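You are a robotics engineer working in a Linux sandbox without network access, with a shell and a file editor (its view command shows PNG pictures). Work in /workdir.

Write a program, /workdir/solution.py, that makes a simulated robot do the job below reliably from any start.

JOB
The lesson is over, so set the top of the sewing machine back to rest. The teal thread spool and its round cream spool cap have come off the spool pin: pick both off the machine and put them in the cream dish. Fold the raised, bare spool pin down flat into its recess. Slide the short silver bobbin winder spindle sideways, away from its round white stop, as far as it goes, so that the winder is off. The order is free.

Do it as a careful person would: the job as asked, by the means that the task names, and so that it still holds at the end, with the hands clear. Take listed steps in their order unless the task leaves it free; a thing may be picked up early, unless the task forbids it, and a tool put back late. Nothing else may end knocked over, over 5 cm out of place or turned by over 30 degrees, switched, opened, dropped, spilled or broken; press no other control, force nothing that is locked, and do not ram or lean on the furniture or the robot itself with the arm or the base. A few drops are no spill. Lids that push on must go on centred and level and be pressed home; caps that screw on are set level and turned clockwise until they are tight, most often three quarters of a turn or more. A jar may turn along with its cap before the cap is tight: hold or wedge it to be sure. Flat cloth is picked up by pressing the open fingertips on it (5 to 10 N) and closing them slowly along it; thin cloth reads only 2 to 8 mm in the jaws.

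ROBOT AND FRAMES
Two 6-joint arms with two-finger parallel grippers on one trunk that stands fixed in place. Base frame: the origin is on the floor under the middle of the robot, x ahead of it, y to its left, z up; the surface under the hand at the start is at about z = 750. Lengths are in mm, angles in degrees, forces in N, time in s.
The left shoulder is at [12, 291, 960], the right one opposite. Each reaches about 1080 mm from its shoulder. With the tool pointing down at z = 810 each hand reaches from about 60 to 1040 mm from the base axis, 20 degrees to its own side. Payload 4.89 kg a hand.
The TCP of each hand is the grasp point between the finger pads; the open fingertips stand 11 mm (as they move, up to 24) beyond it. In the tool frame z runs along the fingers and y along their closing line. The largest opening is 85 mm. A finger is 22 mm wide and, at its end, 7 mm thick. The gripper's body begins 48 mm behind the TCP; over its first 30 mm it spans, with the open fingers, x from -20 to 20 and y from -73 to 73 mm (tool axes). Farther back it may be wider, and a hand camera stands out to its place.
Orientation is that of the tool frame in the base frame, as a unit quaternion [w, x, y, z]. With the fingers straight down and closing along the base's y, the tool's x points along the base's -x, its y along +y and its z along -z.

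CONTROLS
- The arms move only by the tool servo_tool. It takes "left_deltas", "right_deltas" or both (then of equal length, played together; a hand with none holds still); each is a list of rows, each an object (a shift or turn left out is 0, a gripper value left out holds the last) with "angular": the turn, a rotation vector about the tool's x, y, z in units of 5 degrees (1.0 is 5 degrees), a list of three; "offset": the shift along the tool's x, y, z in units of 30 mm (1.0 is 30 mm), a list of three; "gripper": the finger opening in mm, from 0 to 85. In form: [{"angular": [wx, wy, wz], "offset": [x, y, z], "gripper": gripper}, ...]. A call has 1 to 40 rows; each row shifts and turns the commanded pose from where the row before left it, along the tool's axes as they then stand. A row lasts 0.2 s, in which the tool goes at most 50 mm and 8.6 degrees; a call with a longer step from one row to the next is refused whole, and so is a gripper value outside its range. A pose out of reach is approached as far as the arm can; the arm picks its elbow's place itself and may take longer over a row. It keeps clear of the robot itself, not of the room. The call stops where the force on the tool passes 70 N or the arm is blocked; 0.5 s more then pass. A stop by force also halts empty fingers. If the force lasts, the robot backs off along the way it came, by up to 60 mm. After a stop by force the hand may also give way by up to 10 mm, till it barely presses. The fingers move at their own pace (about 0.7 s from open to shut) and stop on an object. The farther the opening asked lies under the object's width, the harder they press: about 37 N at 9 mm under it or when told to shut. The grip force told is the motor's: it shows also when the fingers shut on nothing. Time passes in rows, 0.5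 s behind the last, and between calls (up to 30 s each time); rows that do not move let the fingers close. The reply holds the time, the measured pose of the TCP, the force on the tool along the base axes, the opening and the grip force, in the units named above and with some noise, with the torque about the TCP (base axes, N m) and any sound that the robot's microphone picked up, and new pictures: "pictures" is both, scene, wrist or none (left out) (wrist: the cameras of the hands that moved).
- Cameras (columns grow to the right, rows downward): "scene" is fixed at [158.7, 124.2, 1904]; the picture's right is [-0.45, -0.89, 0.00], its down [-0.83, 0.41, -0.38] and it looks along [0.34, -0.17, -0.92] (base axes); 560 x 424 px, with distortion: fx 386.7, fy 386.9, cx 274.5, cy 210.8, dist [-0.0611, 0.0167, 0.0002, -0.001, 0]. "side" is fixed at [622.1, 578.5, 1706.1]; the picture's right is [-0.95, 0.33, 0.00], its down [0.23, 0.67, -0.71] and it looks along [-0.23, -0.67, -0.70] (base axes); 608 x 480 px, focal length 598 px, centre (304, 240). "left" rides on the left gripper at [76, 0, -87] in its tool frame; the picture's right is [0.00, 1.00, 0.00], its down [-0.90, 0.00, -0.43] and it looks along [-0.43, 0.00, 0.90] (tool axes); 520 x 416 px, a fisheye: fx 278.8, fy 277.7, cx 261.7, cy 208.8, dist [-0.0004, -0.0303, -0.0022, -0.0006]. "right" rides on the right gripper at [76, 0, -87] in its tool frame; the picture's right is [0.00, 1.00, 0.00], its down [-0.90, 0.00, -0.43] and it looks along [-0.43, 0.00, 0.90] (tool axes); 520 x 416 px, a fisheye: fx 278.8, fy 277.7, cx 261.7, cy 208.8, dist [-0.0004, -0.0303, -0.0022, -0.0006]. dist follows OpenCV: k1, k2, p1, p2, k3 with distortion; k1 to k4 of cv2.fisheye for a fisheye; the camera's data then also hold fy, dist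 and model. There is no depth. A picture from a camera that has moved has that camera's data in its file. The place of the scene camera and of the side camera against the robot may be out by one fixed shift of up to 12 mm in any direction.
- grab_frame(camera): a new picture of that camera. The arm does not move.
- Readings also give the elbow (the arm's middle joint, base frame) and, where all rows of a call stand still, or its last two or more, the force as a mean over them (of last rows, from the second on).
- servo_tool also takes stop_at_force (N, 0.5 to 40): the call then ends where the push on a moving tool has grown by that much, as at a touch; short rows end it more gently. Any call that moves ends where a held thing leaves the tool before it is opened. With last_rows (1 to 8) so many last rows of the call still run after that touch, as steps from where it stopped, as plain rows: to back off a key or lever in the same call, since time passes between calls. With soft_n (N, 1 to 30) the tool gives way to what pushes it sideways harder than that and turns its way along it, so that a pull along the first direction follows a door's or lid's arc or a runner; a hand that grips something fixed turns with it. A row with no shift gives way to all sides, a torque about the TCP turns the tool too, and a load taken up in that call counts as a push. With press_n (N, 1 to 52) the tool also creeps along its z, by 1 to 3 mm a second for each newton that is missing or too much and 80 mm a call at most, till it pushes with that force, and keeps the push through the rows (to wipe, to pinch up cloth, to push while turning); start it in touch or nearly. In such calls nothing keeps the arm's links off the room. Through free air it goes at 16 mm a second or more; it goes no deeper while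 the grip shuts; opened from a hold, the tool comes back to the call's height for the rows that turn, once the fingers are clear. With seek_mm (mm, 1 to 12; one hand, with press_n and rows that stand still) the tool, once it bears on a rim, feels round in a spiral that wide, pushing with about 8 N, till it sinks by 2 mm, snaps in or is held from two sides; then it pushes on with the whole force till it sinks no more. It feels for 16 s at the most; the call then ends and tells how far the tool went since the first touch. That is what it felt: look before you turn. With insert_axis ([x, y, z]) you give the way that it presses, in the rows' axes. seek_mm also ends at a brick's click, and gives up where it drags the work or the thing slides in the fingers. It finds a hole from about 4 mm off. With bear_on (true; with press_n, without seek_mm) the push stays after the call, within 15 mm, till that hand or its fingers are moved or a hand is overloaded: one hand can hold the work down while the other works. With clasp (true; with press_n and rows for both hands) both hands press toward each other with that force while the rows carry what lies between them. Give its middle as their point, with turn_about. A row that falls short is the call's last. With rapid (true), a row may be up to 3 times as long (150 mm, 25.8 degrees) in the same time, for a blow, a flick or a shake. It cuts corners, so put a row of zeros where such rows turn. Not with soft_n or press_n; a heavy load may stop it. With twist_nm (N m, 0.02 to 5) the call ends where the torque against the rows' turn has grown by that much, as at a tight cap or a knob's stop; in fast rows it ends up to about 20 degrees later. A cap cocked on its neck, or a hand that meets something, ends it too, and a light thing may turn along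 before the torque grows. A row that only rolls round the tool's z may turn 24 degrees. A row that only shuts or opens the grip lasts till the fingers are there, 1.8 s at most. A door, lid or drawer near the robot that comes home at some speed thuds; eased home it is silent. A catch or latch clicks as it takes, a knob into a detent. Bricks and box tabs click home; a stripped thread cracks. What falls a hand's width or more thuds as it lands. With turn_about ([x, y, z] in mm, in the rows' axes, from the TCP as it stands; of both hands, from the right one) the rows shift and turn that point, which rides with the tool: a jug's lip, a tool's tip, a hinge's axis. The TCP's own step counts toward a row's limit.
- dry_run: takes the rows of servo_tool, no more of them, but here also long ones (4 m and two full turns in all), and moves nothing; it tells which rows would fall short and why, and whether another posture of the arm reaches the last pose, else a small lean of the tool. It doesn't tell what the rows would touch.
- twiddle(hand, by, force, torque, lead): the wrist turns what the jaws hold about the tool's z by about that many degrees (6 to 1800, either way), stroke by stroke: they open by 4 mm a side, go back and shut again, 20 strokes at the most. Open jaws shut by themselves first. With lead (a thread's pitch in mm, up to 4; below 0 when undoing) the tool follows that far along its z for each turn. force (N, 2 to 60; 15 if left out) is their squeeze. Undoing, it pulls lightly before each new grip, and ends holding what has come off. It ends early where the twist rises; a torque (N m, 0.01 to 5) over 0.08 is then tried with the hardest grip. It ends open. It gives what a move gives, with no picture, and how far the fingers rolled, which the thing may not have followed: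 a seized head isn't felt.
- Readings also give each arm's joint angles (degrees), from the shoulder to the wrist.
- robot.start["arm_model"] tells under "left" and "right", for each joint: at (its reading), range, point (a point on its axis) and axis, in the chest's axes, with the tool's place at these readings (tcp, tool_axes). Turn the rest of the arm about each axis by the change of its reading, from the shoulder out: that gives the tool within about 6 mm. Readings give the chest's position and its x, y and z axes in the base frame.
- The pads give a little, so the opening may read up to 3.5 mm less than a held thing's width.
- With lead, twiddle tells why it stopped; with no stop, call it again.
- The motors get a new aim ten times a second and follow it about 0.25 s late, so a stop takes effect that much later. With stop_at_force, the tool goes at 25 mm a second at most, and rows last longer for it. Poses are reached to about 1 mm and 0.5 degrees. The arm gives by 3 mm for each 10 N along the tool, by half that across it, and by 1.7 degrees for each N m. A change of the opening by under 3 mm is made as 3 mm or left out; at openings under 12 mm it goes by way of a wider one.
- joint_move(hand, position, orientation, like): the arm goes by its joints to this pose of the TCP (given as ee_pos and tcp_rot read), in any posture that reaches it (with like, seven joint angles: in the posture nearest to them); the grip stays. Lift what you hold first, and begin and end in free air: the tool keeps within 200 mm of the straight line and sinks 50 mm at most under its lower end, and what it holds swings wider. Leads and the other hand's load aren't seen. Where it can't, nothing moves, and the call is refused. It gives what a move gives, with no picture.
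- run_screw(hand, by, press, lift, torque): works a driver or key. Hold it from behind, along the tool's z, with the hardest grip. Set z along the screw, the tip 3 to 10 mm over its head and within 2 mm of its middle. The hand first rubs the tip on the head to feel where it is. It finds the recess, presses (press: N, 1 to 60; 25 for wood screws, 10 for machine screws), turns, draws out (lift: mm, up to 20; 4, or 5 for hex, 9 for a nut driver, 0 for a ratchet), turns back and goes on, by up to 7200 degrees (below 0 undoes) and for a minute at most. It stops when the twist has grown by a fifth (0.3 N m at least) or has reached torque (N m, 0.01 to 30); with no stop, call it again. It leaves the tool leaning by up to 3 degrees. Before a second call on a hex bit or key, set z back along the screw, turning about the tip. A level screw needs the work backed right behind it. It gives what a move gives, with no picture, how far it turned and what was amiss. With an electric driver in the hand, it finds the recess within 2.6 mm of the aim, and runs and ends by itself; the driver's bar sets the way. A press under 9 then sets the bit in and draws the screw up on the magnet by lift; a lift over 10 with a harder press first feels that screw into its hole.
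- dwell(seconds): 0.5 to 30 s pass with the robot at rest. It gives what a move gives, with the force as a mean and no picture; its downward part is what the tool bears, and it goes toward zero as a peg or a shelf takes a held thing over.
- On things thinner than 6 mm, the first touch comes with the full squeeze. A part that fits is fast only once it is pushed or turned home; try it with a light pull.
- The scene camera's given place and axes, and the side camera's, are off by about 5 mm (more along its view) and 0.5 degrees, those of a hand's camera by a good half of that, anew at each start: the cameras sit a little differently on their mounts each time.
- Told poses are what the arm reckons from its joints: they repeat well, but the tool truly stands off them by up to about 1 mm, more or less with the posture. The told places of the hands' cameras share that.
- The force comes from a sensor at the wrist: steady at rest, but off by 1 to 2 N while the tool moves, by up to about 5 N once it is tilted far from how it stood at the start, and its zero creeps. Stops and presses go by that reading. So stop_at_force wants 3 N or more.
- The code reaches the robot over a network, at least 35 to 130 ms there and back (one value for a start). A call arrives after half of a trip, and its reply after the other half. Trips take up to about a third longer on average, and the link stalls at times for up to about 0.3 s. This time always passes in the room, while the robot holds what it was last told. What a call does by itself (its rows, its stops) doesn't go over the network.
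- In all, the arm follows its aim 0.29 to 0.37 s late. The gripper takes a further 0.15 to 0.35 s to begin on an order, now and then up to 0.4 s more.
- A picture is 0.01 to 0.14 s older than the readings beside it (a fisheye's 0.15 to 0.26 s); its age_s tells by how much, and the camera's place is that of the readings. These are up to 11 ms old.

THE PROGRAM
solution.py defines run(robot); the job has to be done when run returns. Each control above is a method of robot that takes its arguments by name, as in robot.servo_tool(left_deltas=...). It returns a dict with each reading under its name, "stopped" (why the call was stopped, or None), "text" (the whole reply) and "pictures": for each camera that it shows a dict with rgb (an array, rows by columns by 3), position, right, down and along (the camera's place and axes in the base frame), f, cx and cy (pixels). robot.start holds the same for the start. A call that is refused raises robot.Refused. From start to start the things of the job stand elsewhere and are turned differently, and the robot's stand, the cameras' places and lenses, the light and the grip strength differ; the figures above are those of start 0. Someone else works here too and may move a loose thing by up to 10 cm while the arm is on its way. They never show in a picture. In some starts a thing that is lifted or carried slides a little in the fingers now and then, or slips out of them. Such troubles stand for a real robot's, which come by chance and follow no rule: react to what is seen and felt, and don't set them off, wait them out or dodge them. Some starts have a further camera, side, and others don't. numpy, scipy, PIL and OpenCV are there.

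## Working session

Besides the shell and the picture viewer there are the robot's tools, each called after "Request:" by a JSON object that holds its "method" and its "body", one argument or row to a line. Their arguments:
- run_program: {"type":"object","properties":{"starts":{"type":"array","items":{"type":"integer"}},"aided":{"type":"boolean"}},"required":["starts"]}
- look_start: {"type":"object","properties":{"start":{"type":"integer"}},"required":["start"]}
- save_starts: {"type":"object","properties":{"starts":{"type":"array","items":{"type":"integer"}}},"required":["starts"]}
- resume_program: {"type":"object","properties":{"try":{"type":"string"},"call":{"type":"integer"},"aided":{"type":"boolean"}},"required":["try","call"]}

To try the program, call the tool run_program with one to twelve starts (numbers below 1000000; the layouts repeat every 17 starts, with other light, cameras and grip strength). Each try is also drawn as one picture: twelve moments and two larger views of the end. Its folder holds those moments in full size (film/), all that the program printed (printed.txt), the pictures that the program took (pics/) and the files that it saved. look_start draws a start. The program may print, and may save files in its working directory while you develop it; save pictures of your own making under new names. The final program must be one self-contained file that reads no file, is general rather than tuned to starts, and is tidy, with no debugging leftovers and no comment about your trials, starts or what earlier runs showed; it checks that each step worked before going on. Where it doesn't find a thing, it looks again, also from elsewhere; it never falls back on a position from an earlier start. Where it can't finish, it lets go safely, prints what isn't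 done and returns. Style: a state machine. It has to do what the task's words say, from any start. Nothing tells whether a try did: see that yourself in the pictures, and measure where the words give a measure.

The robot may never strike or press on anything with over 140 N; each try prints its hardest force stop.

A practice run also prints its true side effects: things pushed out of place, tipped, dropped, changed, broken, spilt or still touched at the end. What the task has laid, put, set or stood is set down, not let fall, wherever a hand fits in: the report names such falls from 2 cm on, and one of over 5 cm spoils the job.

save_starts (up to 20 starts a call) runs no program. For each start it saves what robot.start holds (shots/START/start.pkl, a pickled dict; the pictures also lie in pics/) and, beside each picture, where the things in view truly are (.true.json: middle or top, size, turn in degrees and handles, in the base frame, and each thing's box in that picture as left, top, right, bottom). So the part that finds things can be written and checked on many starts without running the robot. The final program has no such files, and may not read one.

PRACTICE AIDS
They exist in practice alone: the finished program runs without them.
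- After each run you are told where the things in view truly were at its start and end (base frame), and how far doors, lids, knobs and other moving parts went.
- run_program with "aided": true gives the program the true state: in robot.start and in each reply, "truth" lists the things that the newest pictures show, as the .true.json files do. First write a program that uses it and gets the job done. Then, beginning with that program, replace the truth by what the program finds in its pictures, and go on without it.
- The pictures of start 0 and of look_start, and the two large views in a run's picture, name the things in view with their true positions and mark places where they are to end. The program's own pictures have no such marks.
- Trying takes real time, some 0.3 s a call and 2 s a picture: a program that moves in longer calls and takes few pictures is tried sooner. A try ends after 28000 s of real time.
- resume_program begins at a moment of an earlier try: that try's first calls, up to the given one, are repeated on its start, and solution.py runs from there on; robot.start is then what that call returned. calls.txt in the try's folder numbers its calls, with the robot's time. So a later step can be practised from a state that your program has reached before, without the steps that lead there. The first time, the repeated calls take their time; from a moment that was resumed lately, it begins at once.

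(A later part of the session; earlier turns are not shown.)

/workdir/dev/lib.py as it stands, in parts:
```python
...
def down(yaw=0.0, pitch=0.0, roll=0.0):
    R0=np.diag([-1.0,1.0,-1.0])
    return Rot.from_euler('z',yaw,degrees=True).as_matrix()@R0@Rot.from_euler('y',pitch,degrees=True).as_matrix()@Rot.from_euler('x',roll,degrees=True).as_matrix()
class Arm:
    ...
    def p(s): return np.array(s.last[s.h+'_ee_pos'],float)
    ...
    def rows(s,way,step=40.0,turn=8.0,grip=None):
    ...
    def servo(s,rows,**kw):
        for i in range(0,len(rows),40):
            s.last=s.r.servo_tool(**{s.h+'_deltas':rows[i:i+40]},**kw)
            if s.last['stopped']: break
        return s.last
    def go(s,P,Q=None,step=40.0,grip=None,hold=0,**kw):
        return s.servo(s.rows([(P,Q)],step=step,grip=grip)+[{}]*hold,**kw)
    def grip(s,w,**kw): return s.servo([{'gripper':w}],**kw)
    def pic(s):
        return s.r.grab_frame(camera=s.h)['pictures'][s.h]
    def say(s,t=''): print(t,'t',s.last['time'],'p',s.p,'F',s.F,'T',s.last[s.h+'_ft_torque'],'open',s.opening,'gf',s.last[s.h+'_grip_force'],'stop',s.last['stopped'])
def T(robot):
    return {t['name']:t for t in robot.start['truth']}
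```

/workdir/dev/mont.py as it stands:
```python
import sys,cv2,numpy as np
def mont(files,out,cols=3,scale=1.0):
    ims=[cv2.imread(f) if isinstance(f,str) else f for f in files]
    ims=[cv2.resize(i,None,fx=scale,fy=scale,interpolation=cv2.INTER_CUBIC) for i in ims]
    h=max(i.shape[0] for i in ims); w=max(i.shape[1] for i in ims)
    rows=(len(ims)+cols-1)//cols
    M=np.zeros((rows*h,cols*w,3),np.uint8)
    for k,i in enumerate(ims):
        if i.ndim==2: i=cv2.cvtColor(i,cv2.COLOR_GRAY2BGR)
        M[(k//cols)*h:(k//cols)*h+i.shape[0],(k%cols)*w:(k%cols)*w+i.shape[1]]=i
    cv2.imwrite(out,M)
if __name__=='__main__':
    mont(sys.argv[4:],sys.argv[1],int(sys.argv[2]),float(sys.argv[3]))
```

Request:
{"method": "run_program", "body": {
  "starts": [0],
  "aided": true
}}

```text
start 0: the program ran to its end; ended at 79 s after 42 calls; force stops 0; side effects: none; picture: runs/004_start0/film.png
truly, at the start (base frame, mm): spool cap middle [628.0, 79.0, 1025.0], turned 90.0 degrees; button dish middle [394.0, 108.0, 767.0], turned 24.0 degrees; thread spool middle [626.0, 21.0, 1030.0], turned 180.0 degrees; spool pin middle [628.0, -5.0, 1080.0], turned to 80.0 degrees (shut 0.0, open 80.0); bobbin winder middle [594.0, -69.0, 1045.0], slid to 7.0 (shut 0.0, open 7.0); thread tension dial middle [558.0, 155.0, 1020.0], turned to 41.1 degrees (shut 0.0, open 110.0); winder spindle middle [594.0, -69.0, 1054.0], turned to 0.0 degrees (shut 0.0, open 360.0); stitch width dial middle [559.0, -42.0, 1020.0], turned to -0.0 degrees (shut 0.0, open 88.0); needle position dial middle [558.0, 68.0, 1020.0], turned to 24.0 degrees (shut 0.0, open 48.0); stitch length dial middle [531.0, -40.0, 984.0], turned to 100.0 degrees (shut 0.0, open 200.0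); carrying handle middle [641.0, 58.0, 1040.0], turned to -0.0 degrees (shut 0.0, open 90.0); handwheel middle [604.0, -153.0, 987.0], turned to -0.0 degrees (shut 0.0, open 360.0); stitch selector dial middle [531.0, -71.0, 904.0], turned to 60.0 degrees (shut 0.0, open 180.0); reverse lever middle [532.0, -23.0, 910.0], slid to -0.0 (shut 0.0, open 20.0)
truly, at the end (base frame, mm): spool cap middle [628.0, 79.0, 1025.0], turned 90.0 degrees; button dish middle [394.0, 108.0, 767.0], turned 24.0 degrees; thread spool middle [626.0, 21.0, 1031.0], turned 180.0 degrees; spool pin middle [628.0, -5.0, 1080.0], turned to 80.0 degrees (shut 0.0, open 80.0); bobbin winder middle [594.0, -69.0, 1045.0], slid to 7.0 (shut 0.0, open 7.0); carrying handle middle [641.0, 58.0, 1040.0], turned to -0.0 degrees (shut 0.0, open 90.0); needle position dial middle [558.0, 68.0, 1020.0], turned to 24.0 degrees (shut 0.0, open 48.0); thread tension dial middle [558.0, 155.0, 1020.0], turned to 41.1 degrees (shut 0.0, open 110.0); winder spindle middle [594.0, -69.0, 1054.0], turned to -0.0 degrees (shut 0.0, open 360.0); stitch width dial middle [559.0, -42.0, 1020.0], turned to -0.0 degrees (shut 0.0, open 88.0); stitch length dial middle [531.0, -40.0, 984.0], turned to 100.0 degrees (shut 0.0, open 200.0); sewing machine middle [600.0, 50.0, 902.0], turned -90.0 degrees; handwheel middle [604.0, -153.0, 987.0], turned to 0.0 degrees (shut 0.0, open 360.0); reverse lever middle [532.0, -23.0, 910.0], slid to -0.0 (shut 0.0, open 20.0); stitch selector dial middle [531.0, -71.0, 904.0], turned to 60.0 degrees (shut 0.0, open 180.0); presser foot middle [600.0, 191.0, 855.0], slid to 8.0 (shut 0.0, open 9.0)
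truly, parts that move: spool pin turns from 0 (shut) to 80 (open) degrees: 80 at the start, 80 to 80 on the way, 80 at the end; bobbin winder slides from 0 (shut) to 7 (open) mm: 7 at the start, 7 to 7 on the way, 7 at the end; thread tension dial turns from 0 (shut) to 110 (open) degrees: 41.1 at the start, 41.1 to 41.1 on the way, 41.1 at the end; winder spindle turns from 0 (shut) to 360 (open) degrees: 0 at the start, 0 to 0 on the way, -0 at the end; stitch width dial turns from 0 (shut) to 88 (open) degrees: -0 at the start, -0 to -0 on the way, -0 at the end; needle position dial turns from 0 (shut) to 48 (open) degrees: 24 at the start, 24 to 24 on the way, 24 at the end; stitch length dial turns from 0 (shut) to 200 (open) degrees: 100 at the start, 100 to 100 on the way, 100 at the end; carrying handle turns from 0 (shut) to 90 (open) degrees: -0 at the start, -0 to -0 on the way, -0 at the end
top tip [ 589.5   59.4 1044.2] F [-0.3  0.1  0.7] 0.0 True
handle back tip [ 659.5   59.9 1047.2] F [-0.3  0.5  0.8] 0.0 True
handle arm tip [ 630.5  121.9 1047.2] F [-0.4  0.2  1.2] 0.0 True
cap tip [ 628.5   78.8 1030.7] F [-0.1  0.1  0.6] 0.0 True
+y tip [ 628.8  101.7 1036.2] F [-0.1 -1.5 -0.3] 0.0 True
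+x tip [ 641.1   84.9 1035.1] F [-0.8  0.3  0. ] 0.0 True
-x tip [ 613.7   85.3 1036.2] F [0.8 0.1 0.1] 0.0 True
r +y tip [ 627.9  103.  1036.6] F [ 0.  -0.7  0. ] 0.0 True
r +x tip [ 639.6   84.1 1036.3] F [-1.   0.4  0.1] 0.0 True
r -x tip [ 614.2   84.4 1036.3] F [0.7 0.3 0.2] 0.0 True
 t 70.3 p [ 627.8   85.2 1061.3] F [-0.3  0.4 -0.1] T [-0.07, -0.04, 0.01] open 19.9 gf 0.1 stop None
r20 +x tip [ 629.    84.9 1035.4] F [-2.8  0.4  0.4] 19.5 True
r20 -x tip [ 623.2   85.3 1036.9] F [ 2.3 -0.1  0.4] 19.9 True
```

```bash
cd /workdir; cat > dev/e4.py <<'E'
def tip(w): return 11+np.sqrt(57.15**2-(w/2-4.9)**2)-43.04
def run(robot):
    A=Arm(robot,'left'); B=Arm(robot,'right')
    def at(P,R,w=0): return np.array(P,float)-R[:,2]*tip(w)
    def probe(name,P,d,R,w=0):
        A.go(at(P,R,w),R,step=20)
        A.go(at(np.array(P)+d,R,w),R,step=1.5,stop_at_force=4)
        print(name,'tip',np.round(A.p+R[:,2]*tip(w),1),'F',A.F,A.opening,bool(A.last['stopped']))
        A.go(at(P,R,w),R)
    # photo of the left gripper by the right camera
    Rb=down(90,-64.5)
    cam=np.array([450,-40,1270.]); B.go(cam-Rb@np.array([76,0,-87.])+[0,-100,0],Rb); B.say(); 
    A.last=B.last; A.go([450,130,1270],down(-90,0),grip=40); B.last=A.last
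    B.go(cam-Rb@np.array([76,0,-87.]),Rb,hold=1); B.say(); B.pic()
    A.last=B.last; A.go([450,130,1270],down(0,0),grip=40,hold=1); B.pic(); B.last=A.last
    B.go([300,-420,1320],down()); A.last=B.last
    R=down(-90,0)
    A.go(at([690,60,1200],R),R,grip=0)
    for d in [0.5,1.5,3,4.5,6,8,11,15,20,25,30,36,42]:
        probe('thick d=%.1f'%d,[686 if d<26 else 695,60,1047.2-d],[-30,0,0],R)
    R=down(0,0)
    A.go(at([690,60,1100],R),R,grip=0)
    for d in [1.5,5,11,20,30,40]:
        probe('wide d=%.1f'%d,[686,60,1047.2-d],[-30,0,0],R)
    A.go(at([690,60,1170],R),R)
E
cat dev/lib.py dev/e4.py > solution.py
```

```text
(no output)
```

Request:
{"method": "run_program", "body": {
  "starts": [0],
  "aided": true
}}

```text
start 0: the program ran to its end; ended at 114 s after 67 calls; force stops 0; side effects: none; picture: runs/005_start0/film.png
truly, at the start (base frame, mm): spool cap middle [628.0, 79.0, 1025.0], turned 90.0 degrees; button dish middle [394.0, 108.0, 767.0], turned 24.0 degrees; thread spool middle [626.0, 21.0, 1030.0], turned 180.0 degrees; spool pin middle [628.0, -5.0, 1080.0], turned to 80.0 degrees (shut 0.0, open 80.0); bobbin winder middle [594.0, -69.0, 1045.0], slid to 7.0 (shut 0.0, open 7.0); thread tension dial middle [558.0, 155.0, 1020.0], turned to 41.1 degrees (shut 0.0, open 110.0); winder spindle middle [594.0, -69.0, 1054.0], turned to 0.0 degrees (shut 0.0, open 360.0); stitch width dial middle [559.0, -42.0, 1020.0], turned to -0.0 degrees (shut 0.0, open 88.0); needle position dial middle [558.0, 68.0, 1020.0], turned to 24.0 degrees (shut 0.0, open 48.0); stitch length dial middle [531.0, -40.0, 984.0], turned to 100.0 degrees (shut 0.0, open 200.0); carrying handle middle [641.0, 58.0, 1040.0], turned to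 -0.0 degrees (shut 0.0, open 90.0); handwheel middle [604.0, -153.0, 987.0], turned to -0.0 degrees (shut 0.0, open 360.0); stitch selector dial middle [531.0, -71.0, 904.0], turned to 60.0 degrees (shut 0.0, open 180.0); reverse lever middle [532.0, -23.0, 910.0], slid to -0.0 (shut 0.0, open 20.0)
truly, at the end (base frame, mm): spool cap middle [628.0, 79.0, 1025.0], turned 90.0 degrees; button dish middle [394.0, 108.0, 767.0], turned 24.0 degrees; thread spool middle [626.0, 21.0, 1030.0], turned 180.0 degrees; spool pin middle [628.0, -5.0, 1080.0], turned to 79.9 degrees (shut 0.0, open 80.0); bobbin winder middle [594.0, -69.0, 1045.0], slid to 7.0 (shut 0.0, open 7.0); carrying handle middle [641.0, 58.0, 1040.0], turned to 0.2 degrees (shut 0.0, open 90.0); winder spindle middle [594.0, -69.0, 1054.0], turned to 0.0 degrees (shut 0.0, open 360.0); needle position dial middle [558.0, 68.0, 1020.0], turned to 24.0 degrees (shut 0.0, open 48.0); thread tension dial middle [558.0, 155.0, 1020.0], turned to 41.1 degrees (shut 0.0, open 110.0); stitch width dial middle [559.0, -42.0, 1020.0], turned to -0.0 degrees (shut 0.0, open 88.0); stitch length dial middle [531.0, -40.0, 984.0], turned to 100.0 degrees (shut 0.0, open 200.0); handwheel middle [604.0, -153.0, 987.0], turned to 0.0 degrees (shut 0.0, open 360.0); sewing machine middle [600.0, 50.0, 902.0], turned -90.0 degrees; reverse lever middle [532.0, -23.0, 910.0], slid to -0.0 (shut 0.0, open 20.0); stitch selector dial middle [531.0, -71.0, 904.0], turned to 60.0 degrees (shut 0.0, open 180.0); presser foot middle [600.0, 191.0, 855.0], slid to 8.0 (shut 0.0, open 9.0)
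truly, parts that move: spool pin turns from 0 (shut) to 80 (open) degrees: 80 at the start, 79.9 to 80 on the way, 79.9 at the end; bobbin winder slides from 0 (shut) to 7 (open) mm: 7 at the start, 7 to 7 on the way, 7 at the end; thread tension dial turns from 0 (shut) to 110 (open) degrees: 41.1 at the start, 41.1 to 41.1 on the way, 41.1 at the end; winder spindle turns from 0 (shut) to 360 (open) degrees: 0 at the start, 0 to 0 on the way, 0 at the end; stitch width dial turns from 0 (shut) to 88 (open) degrees: -0 at the start, -0 to -0 on the way, -0 at the end; needle position dial turns from 0 (shut) to 48 (open) degrees: 24 at the start, 24 to 24 on the way, 24 at the end; stitch length dial turns from 0 (shut) to 200 (open) degrees: 100 at the start, 100 to 100 on the way, 100 at the end; carrying handle turns from 0 (shut) to 90 (open) degrees: -0 at the start, -0 to 0.7 on the way, 0.2 at the end
 t 3.5 p [ 450.4  -28.9 1301. ] F [-1.   0.4 -1.5] T [0.14, -0.1, -0.11] open 85.0 gf 0.0 stop None
 t 8.2 p [ 449.7   71.4 1300.9] F [-0.1  0.6 -2.1] T [0.21, -0.03, -0.02] open 85.0 gf 0.1 stop None
thick d=0.5 tip [ 670.7   60.9 1045.9] F [ 1.3  0.1 -0.2] 0.0 True
thick d=1.5 tip [ 671.    60.2 1045.3] F [1.3 0.3 0.1] 0.0 True
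thick d=3.0 tip [ 670.7   60.  1044.6] F [1.6 0.2 0.5] 0.0 True
thick d=4.5 tip [ 671.2   60.5 1042.4] F [ 1.6 -0.1 -0.1] 0.0 True
thick d=6.0 tip [ 671.    59.6 1041.4] F [ 1.4  0.2 -0.1] 0.0 True
thick d=8.0 tip [ 676.6   60.5 1039.8] F [ 0.6 -0.1  0.2] 0.0 True
thick d=11.0 tip [ 677.6   60.8 1036.5] F [ 1.2  0.2 -0.1] 0.0 True
thick d=15.0 tip [ 677.7   60.3 1032.6] F [0.7 0.3 0. ] 0.0 True
thick d=20.0 tip [ 677.7   60.3 1027.7] F [ 0.6  0.2 -0.1] 0.0 True
thick d=25.0 tip [ 677.7   59.8 1022.8] F [ 0.8  0.3 -0.1] 0.0 True
thick d=30.0 tip [ 678.    59.9 1017.3] F [ 0.6 -0.1  0.5] 0.0 True
thick d=36.0 tip [ 678.6   60.2 1011.3] F [0.6 0.5 0.2] 0.0 True
thick d=42.0 tip [ 684.6   60.5 1006.2] F [-0.2  0.1  1.1] 0.0 True
wide d=1.5 tip [ 676.4   60.6 1045.9] F [0.6 0.5 0.3] 0.0 True
wide d=5.0 tip [ 676.    60.4 1042.6] F [1.3 0.3 0. ] 0.0 True
wide d=11.0 tip [ 676.1   59.9 1036. ] F [1.3 0.4 0.1] 0.0 True
wide d=20.0 tip [ 676.2   60.3 1026.6] F [1.2 0.1 0.1] 0.0 True
wide d=30.0 tip [ 676.2   59.6 1017.5] F [0.6 0.5 0.2] 0.0 True
wide d=40.0 tip [ 677.7   60.  1007.7] F [1.  0.4 0.1] 0.0 True
```

```bash
cd /workdir; python3 dev/mont.py dev/v.png 2 1.6 $(ls runs/005_start0/pics/*right.png | tail -n 2)
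```

```text
(no output)
```

View /workdir/dev/v.png

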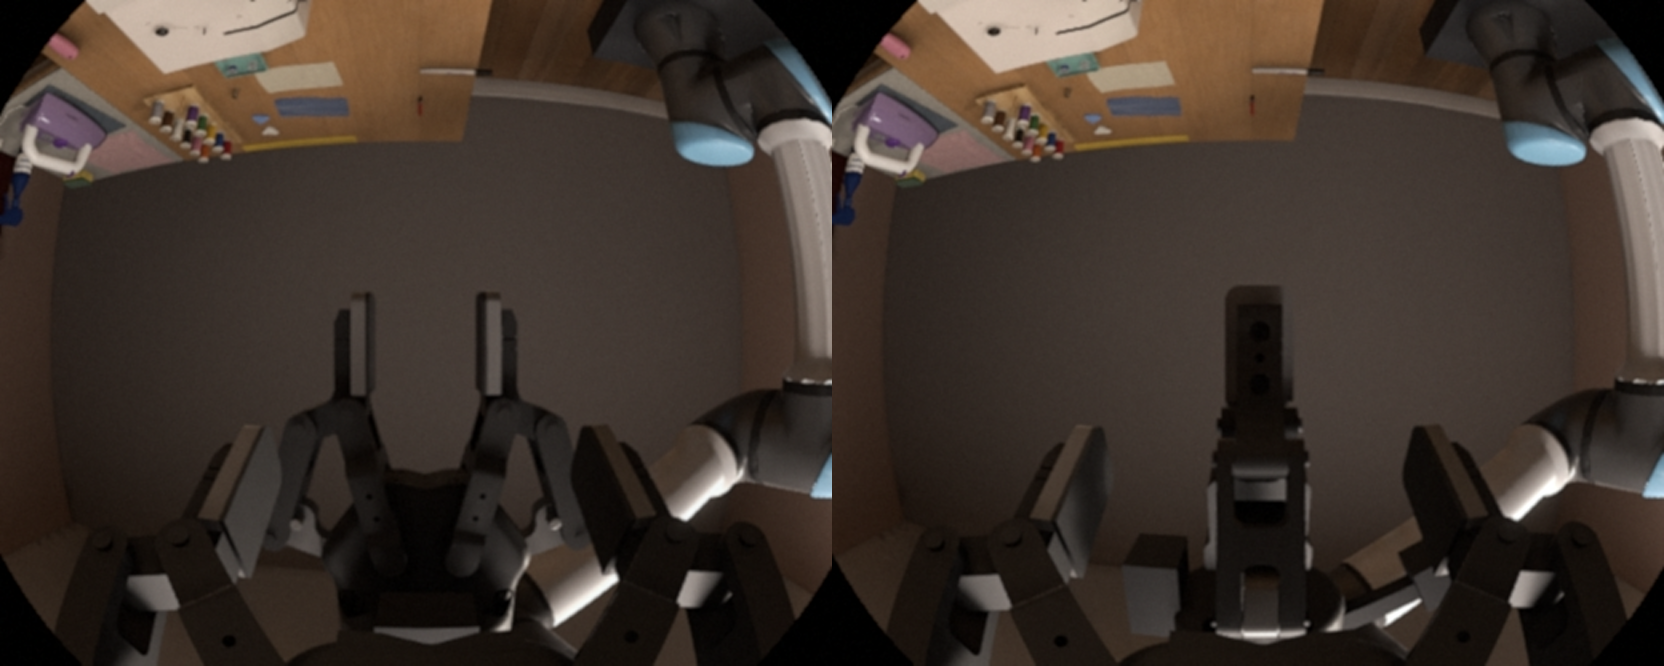

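```bash
cd /workdir; cat > dev/e5.py <<'E'
def tip(w): return 11+np.sqrt(57.15**2-(w/2-4.9)**2)-43.04
def run(robot):
    t=T(robot)
    piv=np.array(t['spool pin']['pivot']); sp=np.array(t['thread spool']['centre']); cap=np.array(t['spool cap']['centre']); dish=np.array(t['button dish']['centre'])
    A=Arm(robot,'left'); B=Arm(robot,'right')
    B.go([300,-420,1320]); A.last=B.last
    def at(P,R,w): return np.array(P,float)-R[:,2]*tip(w)
    def pic():
        A.servo([{}]); r=robot.grab_frame(camera='left'); print('   ',[ (x['name'],x['centre'],x.get('tilt'),x.get('yaw')) for x in r['truth'] if x['name'] in ('spool cap','thread spool')])
    R=down(0,0); w=16.5
    A.go(at([cap[0],cap[1],1150],R,w),R,grip=w); A.go(at([cap[0],cap[1],1038],R,w),R); A.say('near'); pic()
    A.go(at([cap[0],cap[1],1015],R,w),R,step=1.5,stop_at_force=4); A.say('down'); print('tip',A.p+R[:,2]*tip(w))
    A.go(A.p+[0,0,0.7],R); pic()
    A.grip(4); A.say('grip'); pic()
    A.go(A.p+[0,0,60],R,step=10); A.say('lift'); pic()
E
cat dev/lib.py dev/e5.py > solution.py
```

```text
(no output)
```

Request:
{"method": "run_program", "body": {
  "starts": [0],
  "aided": true
}}

```text
start 0: the program ran to its end; ended at 17 s after 15 calls; force stops 0; side effects: none; picture: runs/006_start0/film.png
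truly, at the start (base frame, mm): spool cap middle [628.0, 79.0, 1025.0], turned 90.0 degrees; button dish middle [394.0, 108.0, 767.0], turned 24.0 degrees; thread spool middle [626.0, 21.0, 1030.0], turned 180.0 degrees; spool pin middle [628.0, -5.0, 1080.0], turned to 80.0 degrees (shut 0.0, open 80.0); bobbin winder middle [594.0, -69.0, 1045.0], slid to 7.0 (shut 0.0, open 7.0); thread tension dial middle [558.0, 155.0, 1020.0], turned to 41.1 degrees (shut 0.0, open 110.0); winder spindle middle [594.0, -69.0, 1054.0], turned to 0.0 degrees (shut 0.0, open 360.0); stitch width dial middle [559.0, -42.0, 1020.0], turned to -0.0 degrees (shut 0.0, open 88.0); needle position dial middle [558.0, 68.0, 1020.0], turned to 24.0 degrees (shut 0.0, open 48.0); stitch length dial middle [531.0, -40.0, 984.0], turned to 100.0 degrees (shut 0.0, open 200.0); carrying handle middle [641.0, 58.0, 1040.0], turned to -0.0 degrees (shut 0.0, open 90.0); handwheel middle [604.0, -153.0, 987.0], turned to -0.0 degrees (shut 0.0, open 360.0); stitch selector dial middle [531.0, -71.0, 904.0], turned to 60.0 degrees (shut 0.0, open 180.0); reverse lever middle [532.0, -23.0, 910.0], slid to -0.0 (shut 0.0, open 20.0)
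truly, at the end (base frame, mm): spool cap middle [628.0, 79.0, 1025.0], turned 90.0 degrees; button dish middle [394.0, 108.0, 767.0], turned 24.0 degrees; thread spool middle [626.0, 21.0, 1030.0], turned 180.0 degrees; spool pin middle [628.0, -5.0, 1080.0], turned to 80.0 degrees (shut 0.0, open 80.0); bobbin winder middle [594.0, -69.0, 1045.0], slid to 7.0 (shut 0.0, open 7.0); carrying handle middle [641.0, 58.0, 1040.0], turned to -0.0 degrees (shut 0.0, open 90.0); needle position dial middle [558.0, 68.0, 1020.0], turned to 24.0 degrees (shut 0.0, open 48.0); thread tension dial middle [558.0, 155.0, 1020.0], turned to 41.1 degrees (shut 0.0, open 110.0); winder spindle middle [594.0, -69.0, 1054.0], turned to 0.0 degrees (shut 0.0, open 360.0); stitch width dial middle [559.0, -42.0, 1020.0], turned to -0.0 degrees (shut 0.0, open 88.0); thread take-up lever middle [541.0, 201.0, 1022.0], slid to 0.1 (shut 0.0, open 34.0); stitch length dial middle [531.0, -40.0, 984.0], turned to 100.0 degrees (shut 0.0, open 200.0); sewing machine middle [600.0, 50.0, 902.0], turned -90.0 degrees; reverse lever middle [532.0, -23.0, 910.0], slid to -0.0 (shut 0.0, open 20.0); handwheel middle [604.0, -153.0, 987.0], turned to -0.0 degrees (shut 0.0, open 360.0); stitch selector dial middle [531.0, -71.0, 904.0], turned to 60.0 degrees (shut 0.0, open 180.0)
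truly, parts that move: spool pin turns from 0 (shut) to 80 (open) degrees: 80 at the start, 80 to 80 on the way, 80 at the end; bobbin winder slides from 0 (shut) to 7 (open) mm: 7 at the start, 7 to 7 on the way, 7 at the end; thread tension dial turns from 0 (shut) to 110 (open) degrees: 41.1 at the start, 41.1 to 41.1 on the way, 41.1 at the end; winder spindle turns from 0 (shut) to 360 (open) degrees: 0 at the start, 0 to 0 on the way, 0 at the end; stitch width dial turns from 0 (shut) to 88 (open) degrees: -0 at the start, -0 to -0 on the way, -0 at the end; needle position dial turns from 0 (shut) to 48 (open) degrees: 24 at the start, 24 to 24 on the way, 24 at the end; stitch length dial turns from 0 (shut) to 200 (open) degrees: 100 at the start, 100 to 100 on the way, 100 at the end; carrying handle turns from 0 (shut) to 90 (open) degrees: -0 at the start, -0 to -0 on the way, -0 at the end
near t 6.2 p [ 627.2   79.1 1062.5] F [-0.3  0.1  0.2] T [-0.02, -0.05, 0.01] open 16.8 gf 0.1 stop None
    [('spool cap', [628.0, 79.0, 1025.0], 180, 90.0), ('thread spool', [626.0, 21.0, 1030.0], 90, 180.0)]
down t 9.6 p [ 627.8   78.7 1055.7] F [-0.4  0.1  0.9] T [-0.03, -0.03, 0.01] open 16.8 gf 0.0 stop stopped in row 8 (left hand): the force on the tool changed by as much as was asked; the commanded pose now lies on the row's line, as far along as the tool got
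tip [ 627.8          78.7        1030.68826909]
    [('spool cap', [628.0, 79.0, 1025.0], 180, 90.0), ('thread spool', [626.0, 21.0, 1030.0], 90, 180.0)]
grip t 12.9 p [ 627.8   78.8 1056.6] F [-0.3  0.1  0. ] T [-0.02, -0.05, 0.0] open 3.9 gf 0.1 stop None
    [('spool cap', [628.0, 79.0, 1025.0], 180, 90.0), ('thread spool', [626.0, 21.0, 1030.0], 90, 180.0)]
lift t 15.8 p [ 627.3   78.9 1116.2] F [-0.1  0.3 -0.2] T [-0.04, -0.02, 0.0] open 3.9 gf 0.0 stop None
    [('spool cap', [628.0, 79.0, 1025.0], 180, 90.0), ('thread spool', [626.0, 21.0, 1030.0], 90, 180.0)]
```

```bash
cd /workdir; d=$(ls -d runs/* | tail -1); python3 dev/mont.py dev/v.png 2 1.4 $(ls $d/pics/*left.png | tail -n 4)
```

```text
(no output)
```

View /workdir/dev/v.png

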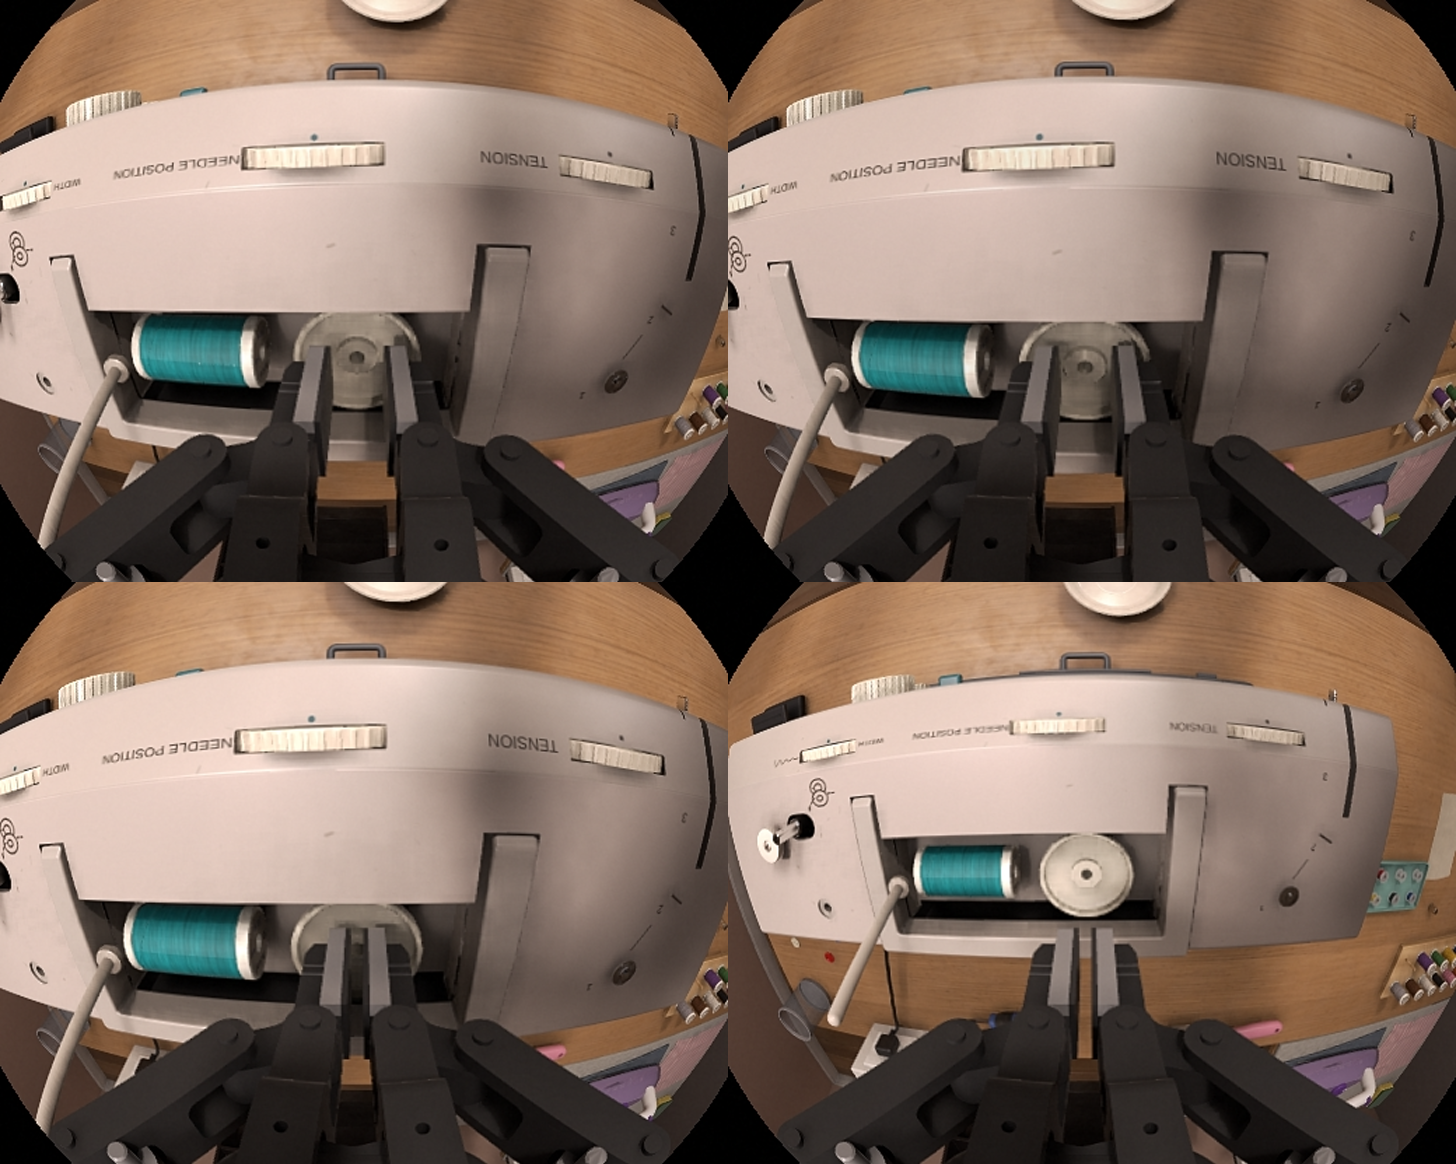

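```bash
cd /workdir; cat > dev/e6.py <<'E'
def tip(w): return 11+np.sqrt(57.15**2-(w/2-4.9)**2)-43.04
def run(robot):
    t=T(robot)
    piv=np.array(t['spool pin']['pivot']); sp=np.array(t['thread spool']['centre']); cap=np.array(t['spool cap']['centre']); dish=np.array(t['button dish']['centre'])
    A=Arm(robot,'left'); B=Arm(robot,'right')
    B.go([300,-420,1320]); A.last=B.last
    def at(P,R,w): return np.array(P,float)-R[:,2]*tip(w)
    def tp(): return np.round(A.p+A.R[:,2]*tip(A.opening),1)
    def say(n): print(n,tp(),A.F,A.opening,A.last['left_grip_force'],(A.last['stopped'] or '')[:60])
    def pic():
        A.servo([{}]); r=robot.grab_frame(camera='left'); d={x['name']:x for x in r['truth']}; print('   ',[ (x['name'],x['centre'],x.get('tilt'),x.get('yaw')) for x in r['truth'] if x['name'] in ('spool cap','thread spool')]); return d
    R=down(-90,0); w=0
    A.go(at([cap[0],cap[1]-10,1160],R,w),R,grip=w); pic(); A.go(at([sp[0],cap[1]-15,1033],R,w),R); say('near')
    A.go(at([sp[0],cap[1]-40,1033],R,w),R,step=1.5,stop_at_force=3); say('pushed')
    A.go(at([cap[0],cap[1],1036],R,w),R); pic()
    A.go(at([cap[0],cap[1],1025],R,w),R,step=1.5,stop_at_force=3); say('on cap')
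    A.servo([{}]*3+A.rows([(A.p+[0,-4,0],None)],step=1),press_n=4); say('dragged')
    A.go(A.p+[0,0,60],R); d=pic()
    cap=np.array(d['spool cap']['centre']); sp=np.array(d['thread spool']['centre'])
    A.go(A.p+[0,20,60],R)
    R=down(0,-20); w=46
    G=at([cap[0],cap[1],1023.5],R,w)
    A.go(G-R[:,2]*140,R,grip=w); pic(); A.go(G-R[:,2]*32,R); say('near'); pic()
    A.go(G,R,step=2,stop_at_force=4); say('down'); pic()
    A.grip(38); say('grip'); pic()
    A.go(A.p-R[:,2]*60,R,step=10); say('lift'); pic()
    D=at([dish[0]-5,dish[1],758],R,43)
    A.go(A.p+[0,0,40],R);A.go([D[0],D[1],A.p[2]],R); A.go(D+[0,0,40],R); pic()
    A.go(D+[0,0,-15],R,step=3,stop_at_force=4); say('set'); pic()
    A.grip(50); A.go(A.p+[0,0,100],R); pic()
    # drag the spool
    A.go([A.p[0],A.p[1],1180],R); R=down(-90,-10); w=18
    A.go(at([sp[0],sp[1]+40,1150],R,w),R,grip=w); pic()
    A.go(at([sp[0],sp[1]+12,1052],R,w),R); 
    A.go(at([sp[0],sp[1]+12,1032],R,w),R,step=1.5,stop_at_force=3); say('on spool'); pic()
    A.servo([{}]*3+A.rows([(A.p+[0,66-sp[1],0],None)],step=4),press_n=4); say('dragged')
    A.go(A.p+[0,0,60],R); d=pic(); sp=np.array(d['thread spool']['centre'])
    A.go(A.p+[0,20,60],R)
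    R=down(0,-20); w=58
    G=at([sp[0],sp[1],1024.5],R,w)
    A.go(G-R[:,2]*140,R,grip=w); pic(); A.go(G-R[:,2]*32,R); say('near'); pic()
    A.go(G,R,step=2,stop_at_force=4); say('down'); pic()
    A.grip(43); say('grip'); pic()
    A.go(A.p-R[:,2]*60,R,step=10); say('lift'); pic()
    D=at([dish[0]+28,dish[1],762],R,48)
    A.go(A.p+[0,0,40],R);A.go([D[0],D[1],A.p[2]],R); A.go(D+[0,0,50],R); pic()
    A.go(D+[0,0,-15],R,step=3,stop_at_force=4); say('set'); pic()
    A.grip(55); A.go(A.p+[0,0,100],R); pic()
    A.go([A.p[0],A.p[1],1190],R); A.go([piv[0],piv[1]+60,1190],down()); pic()
E
cat dev/lib.py dev/e6.py > solution.py
```

```text
(no output)
```

Request:
{"method": "run_program", "body": {
  "starts": [0],
  "aided": true
}}

```text
start 0: the program ran to its end; ended at 105 s after 86 calls; force stops 0; side effects: none; picture: runs/007_start0/film.png
truly, at the start (base frame, mm): spool cap middle [628.0, 79.0, 1025.0], turned 90.0 degrees; button dish middle [394.0, 108.0, 767.0], turned 24.0 degrees; thread spool middle [626.0, 21.0, 1030.0], turned 180.0 degrees; spool pin middle [628.0, -5.0, 1080.0], turned to 80.0 degrees (shut 0.0, open 80.0); bobbin winder middle [594.0, -69.0, 1045.0], slid to 7.0 (shut 0.0, open 7.0); thread tension dial middle [558.0, 155.0, 1020.0], turned to 41.1 degrees (shut 0.0, open 110.0); winder spindle middle [594.0, -69.0, 1054.0], turned to 0.0 degrees (shut 0.0, open 360.0); stitch width dial middle [559.0, -42.0, 1020.0], turned to -0.0 degrees (shut 0.0, open 88.0); needle position dial middle [558.0, 68.0, 1020.0], turned to 24.0 degrees (shut 0.0, open 48.0); stitch length dial middle [531.0, -40.0, 984.0], turned to 100.0 degrees (shut 0.0, open 200.0); carrying handle middle [641.0, 58.0, 1040.0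], turned to -0.0 degrees (shut 0.0, open 90.0); handwheel middle [604.0, -153.0, 987.0], turned to -0.0 degrees (shut 0.0, open 360.0); stitch selector dial middle [531.0, -71.0, 904.0], turned to 60.0 degrees (shut 0.0, open 180.0); reverse lever middle [532.0, -23.0, 910.0], slid to -0.0 (shut 0.0, open 20.0)
truly, at the end (base frame, mm): spool cap middle [629.0, 86.0, 1025.0], turned 89.0 degrees; button dish middle [398.0, 107.0, 767.0], turned 20.0 degrees; thread spool middle [629.0, 24.0, 1031.0], turned 4.0 degrees; spool pin middle [628.0, -5.0, 1080.0], turned to 80.0 degrees (shut 0.0, open 80.0); bobbin winder middle [594.0, -69.0, 1045.0], slid to 7.0 (shut 0.0, open 7.0); carrying handle middle [641.0, 58.0, 1040.0], turned to -0.0 degrees (shut 0.0, open 90.0); winder spindle middle [594.0, -69.0, 1054.0], turned to 0.0 degrees (shut 0.0, open 360.0); needle position dial middle [558.0, 68.0, 1020.0], turned to 24.0 degrees (shut 0.0, open 48.0); stitch width dial middle [559.0, -42.0, 1020.0], turned to -0.0 degrees (shut 0.0, open 88.0); thread tension dial middle [558.0, 155.0, 1020.0], turned to 41.1 degrees (shut 0.0, open 110.0); thread take-up lever middle [541.0, 201.0, 1022.0], slid to 0.1 (shut 0.0, open 34.0); stitch length dial middle [531.0, -40.0, 984.0], turned to 100.0 degrees (shut 0.0, open 200.0); handwheel middle [605.0, -153.0, 987.0], turned to -0.0 degrees (shut 0.0, open 360.0); sewing machine middle [600.0, 50.0, 902.0], turned -90.0 degrees; reverse lever middle [532.0, -23.0, 910.0], slid to -0.0 (shut 0.0, open 20.0); stitch selector dial middle [531.0, -71.0, 904.0], turned to 60.0 degrees (shut 0.0, open 180.0)
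truly, parts that move: spool pin turns from 0 (shut) to 80 (open) degrees: 80 at the start, 80 to 80 on the way, 80 at the end; bobbin winder slides from 0 (shut) to 7 (open) mm: 7 at the start, 7 to 7 on the way, 7 at the end; thread tension dial turns from 0 (shut) to 110 (open) degrees: 41.1 at the start, 41.1 to 41.1 on the way, 41.1 at the end; winder spindle turns from 0 (shut) to 360 (open) degrees: 0 at the start, 0 to 0 on the way, 0 at the end; stitch width dial turns from 0 (shut) to 88 (open) degrees: -0 at the start, -0 to -0 on the way, -0 at the end; needle position dial turns from 0 (shut) to 48 (open) degrees: 24 at the start, 24 to 24 on the way, 24 at the end; stitch length dial turns from 0 (shut) to 200 (open) degrees: 100 at the start, 100 to 100 on the way, 100 at the end; carrying handle turns from 0 (shut) to 90 (open) degrees: -0 at the start, -0 to -0 on the way, -0 at the end
 [629.0, 76.0, 1025.0], 180, 90.0), ('thread spool', [625.0, 18.0, 1031.0], 90, -179.0)]
lift [ 603.7   76.6 1088.4] [-0.5  0.5  0. ] 37.4 0.1 
    [('spool cap', [629.0, 76.0, 1025.0], 180, 90.0), ('thread spool', [625.0, 18.0, 1031.0], 90, -179.0)]
    [('spool cap', [629.0, 76.0, 1025.0], 180, 90.0), ('thread spool', [625.0, 18.0, 1031.0], 90, -179.0)]
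set [388.6 107.9 760.4] [-0.3  0.2  1.1] 37.4 0.1 stopped in row 15 (left hand): the force on the tool changed
    [('spool cap', [629.0, 76.0, 1025.0], 180, 90.0), ('thread spool', [625.0, 18.0, 1031.0], 90, -179.0)]
    [('spool cap', [629.0, 76.0, 1025.0], 180, 90.0), ('thread spool', [625.0, 18.0, 1031.0], 90, -179.0)]
    [('spool cap', [629.0, 76.0, 1025.0], 180, 90.0), ('thread spool', [625.0, 18.0, 1031.0], 90, -179.0)]
on spool [ 627.    30.7 1041. ] [0.4 0.6 1.1] 17.6 0.3 stopped in row 11 (left hand): the force on the tool changed
    [('spool cap', [629.0, 76.0, 1025.0], 180, 90.0), ('thread spool', [629.0, 18.0, 1031.0], 91, 25.0)]
dragged [ 626.5   77.  1032.8] [ 0.4 -0.9  1.9] 17.6 0.1 
    [('spool cap', [628.0, 86.0, 1025.0], 180, 89.0), ('thread spool', [628.0, 24.0, 1031.0], 90, 4.0)]
    [('spool cap', [628.0, 86.0, 1025.0], 180, 89.0), ('thread spool', [628.0, 24.0, 1031.0], 90, 4.0)]
near [ 615.8   23.3 1054.5] [-4.5  1.2  1.6] 58.1 0.3 
    [('spool cap', [629.0, 86.0, 1025.0], 180, 89.0), ('thread spool', [628.0, 24.0, 1031.0], 90, 4.0)]
down [ 616.    23.6 1053. ] [-3.   0.6 -0.8] 57.7 0.1 stopped in row 4 (left hand): the force on the tool changed 
    [('spool cap', [629.0, 86.0, 1025.0], 180, 89.0), ('thread spool', [628.0, 24.0, 1031.0], 90, 4.0)]
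grip [ 618.4   24.  1050.7] [-0.7  0.7  0.4] 42.9 0.0 
    [('spool cap', [629.0, 86.0, 1025.0], 180, 89.0), ('thread spool', [629.0, 24.0, 1031.0], 90, 4.0)]
lift [ 597.7   23.6 1107.1] [-0.6  1.1 -0.4] 42.9 0.0 
    [('spool cap', [629.0, 86.0, 1025.0], 180, 89.0), ('thread spool', [629.0, 24.0, 1031.0], 90, 4.0)]
    [('spool cap', [629.0, 86.0, 1025.0], 180, 89.0), ('thread spool', [629.0, 24.0, 1031.0], 90, 4.0)]
set [422.4 107.7 762.1] [-1.3  0.9  1.7] 42.9 0.1 stopped in row 19 (left hand): the force on the tool changed
    [('spool cap', [629.0, 86.0, 1025.0], 180, 89.0), ('thread spool', [629.0, 24.0, 1031.0], 90, 4.0)]
    [('spool cap', [629.0, 86.0, 1025.0], 180, 89.0), ('thread spool', [629.0, 24.0, 1031.0], 90, 4.0)]
    [('spool cap', [629.0, 86.0, 1025.0], 180, 89.0), ('thread spool', [629.0, 24.0, 1031.0], 90, 4.0)]
```

```bash
cd /workdir; d=$(ls -d runs/* | tail -1); cat $d/printed.txt;  python3 dev/mont.py dev/v.png 5 0.66 $(ls $d/pics/*left.png | tail -n +2)
```

```text
    [('spool cap', [628.0, 79.0, 1025.0], 180, 90.0), ('thread spool', [626.0, 21.0, 1030.0], 90, 180.0)]
near [ 625.6   63.6 1033.6] [0.2 0.1 0.3] 0.0 21.2 
pushed [ 626.1   52.6 1033.1] [-0.1  1.1  0.1] 0.0 27.1 stopped in row 10 (left hand): the force on the tool changed
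    [('spool cap', [628.0, 79.0, 1025.0], 180, 90.0), ('thread spool', [626.0, 18.0, 1031.0], 90, 180.0)]
on cap [ 627.7   78.9 1030.6] [-0.9  0.1  0.9] 0.0 21.3 stopped in row 7 (left hand): the force on the tool changed 
dragged [ 628.2   76.  1030.5] [-0.1  2.3  4.2] 0.0 27.2 
    [('spool cap', [628.0, 76.0, 1025.0], 180, 90.0), ('thread spool', [626.0, 18.0, 1031.0], 90, 180.0)]
    [('spool cap', [628.0, 76.0, 1025.0], 180, 90.0), ('thread spool', [626.0, 18.0, 1031.0], 90, 180.0)]
near [ 616.7   76.3 1053.8] [-0.4  0.8  0.6] 46.0 0.1 
    [('spool cap', [628.0, 76.0, 1025.0], 180, 90.0), ('thread spool', [626.0, 18.0, 1031.0], 90, 180.0)]
down [ 624.6   77.5 1033.1] [-1.1  2.9  0.2] 45.6 0.0 stopped in row 14 (left hand): the force on the tool changed
    [('spool cap', [628.0, 76.0, 1025.0], 180, 90.0), ('thread spool', [626.0, 18.0, 1031.0], 89, -172.0)]
grip [ 624.6   76.2 1032.2] [-0.8  0.7  0.6] 37.4 0.1 
    [('spool cap', [629.0, 76.0, 1025.0], 180, 90.0), ('thread spool', [625.0, 18.0, 1031.0], 90, -179.0)]
lift [ 603.7   76.6 1088.4] [-0.5  0.5  0. ] 37.4 0.1 
    [('spool cap', [629.0, 76.0, 1025.0], 180, 90.0), ('thread spool', [625.0, 18.0, 1031.0], 90, -179.0)]
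    [('spool cap', [629.0, 76.0, 1025.0], 180, 90.0), ('thread spool', [625.0, 18.0, 1031.0], 90, -179.0)]
set [388.6 107.9 760.4] [-0.3  0.2  1.1] 37.4 0.1 stopped in row 15 (left hand): the force on the tool changed
    [('spool cap', [629.0, 76.0, 1025.0], 180, 90.0), ('thread spool', [625.0, 18.0, 1031.0], 90, -179.0)]
    [('spool cap', [629.0, 76.0, 1025.0], 180, 90.0), ('thread spool', [625.0, 18.0, 1031.0], 90, -179.0)]
    [('spool cap', [629.0, 76.0, 1025.0], 180, 90.0), ('thread spool', [625.0, 18.0, 1031.0], 90, -179.0)]
on spool [ 627.    30.7 1041. ] [0.4 0.6 1.1] 17.6 0.3 stopped in row 11 (left hand): the force on the tool changed
    [('spool cap', [629.0, 76.0, 1025.0], 180, 90.0), ('thread spool', [629.0, 18.0, 1031.0], 91, 25.0)]
dragged [ 626.5   77.  1032.8] [ 0.4 -0.9  1.9] 17.6 0.1 
    [('spool cap', [628.0, 86.0, 1025.0], 180, 89.0), ('thread spool', [628.0, 24.0, 1031.0], 90, 4.0)]
    [('spool cap', [628.0, 86.0, 1025.0], 180, 89.0), ('thread spool', [628.0, 24.0, 1031.0], 90, 4.0)]
near [ 615.8   23.3 1054.5] [-4.5  1.2  1.6] 58.1 0.3 
    [('spool cap', [629.0, 86.0, 1025.0], 180, 89.0), ('thread spool', [628.0, 24.0, 1031.0], 90, 4.0)]
down [ 616.    23.6 1053. ] [-3.   0.6 -0.8] 57.7 0.1 stopped in row 4 (left hand): the force on the tool changed 
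    [('spool cap', [629.0, 86.0, 1025.0], 180, 89.0), ('thread spool', [628.0, 24.0, 1031.0], 90, 4.0)]
grip [ 618.4   24.  1050.7] [-0.7  0.7  0.4] 42.9 0.0 
    [('spool cap', [629.0, 86.0, 1025.0], 180, 89.0), ('thread spool', [629.0, 24.0, 1031.0], 90, 4.0)]
lift [ 597.7   23.6 1107.1] [-0.6  1.1 -0.4] 42.9 0.0 
    [('spool cap', [629.0, 86.0, 1025.0], 180, 89.0), ('thread spool', [629.0, 24.0, 1031.0], 90, 4.0)]
    [('spool cap', [629.0, 86.0, 1025.0], 180, 89.0), ('thread spool', [629.0, 24.0, 1031.0], 90, 4.0)]
set [422.4 107.7 762.1] [-1.3  0.9  1.7] 42.9 0.1 stopped in row 19 (left hand): the force on the tool changed
    [('spool cap', [629.0, 86.0, 1025.0], 180, 89.0), ('thread spool', [629.0, 24.0, 1031.0], 90, 4.0)]
    [('spool cap', [629.0, 86.0, 1025.0], 180, 89.0), ('thread spool', [629.0, 24.0, 1031.0], 90, 4.0)]
    [('spool cap', [629.0, 86.0, 1025.0], 180, 89.0), ('thread spool', [629.0, 24.0, 1031.0], 90, 4.0)]
```

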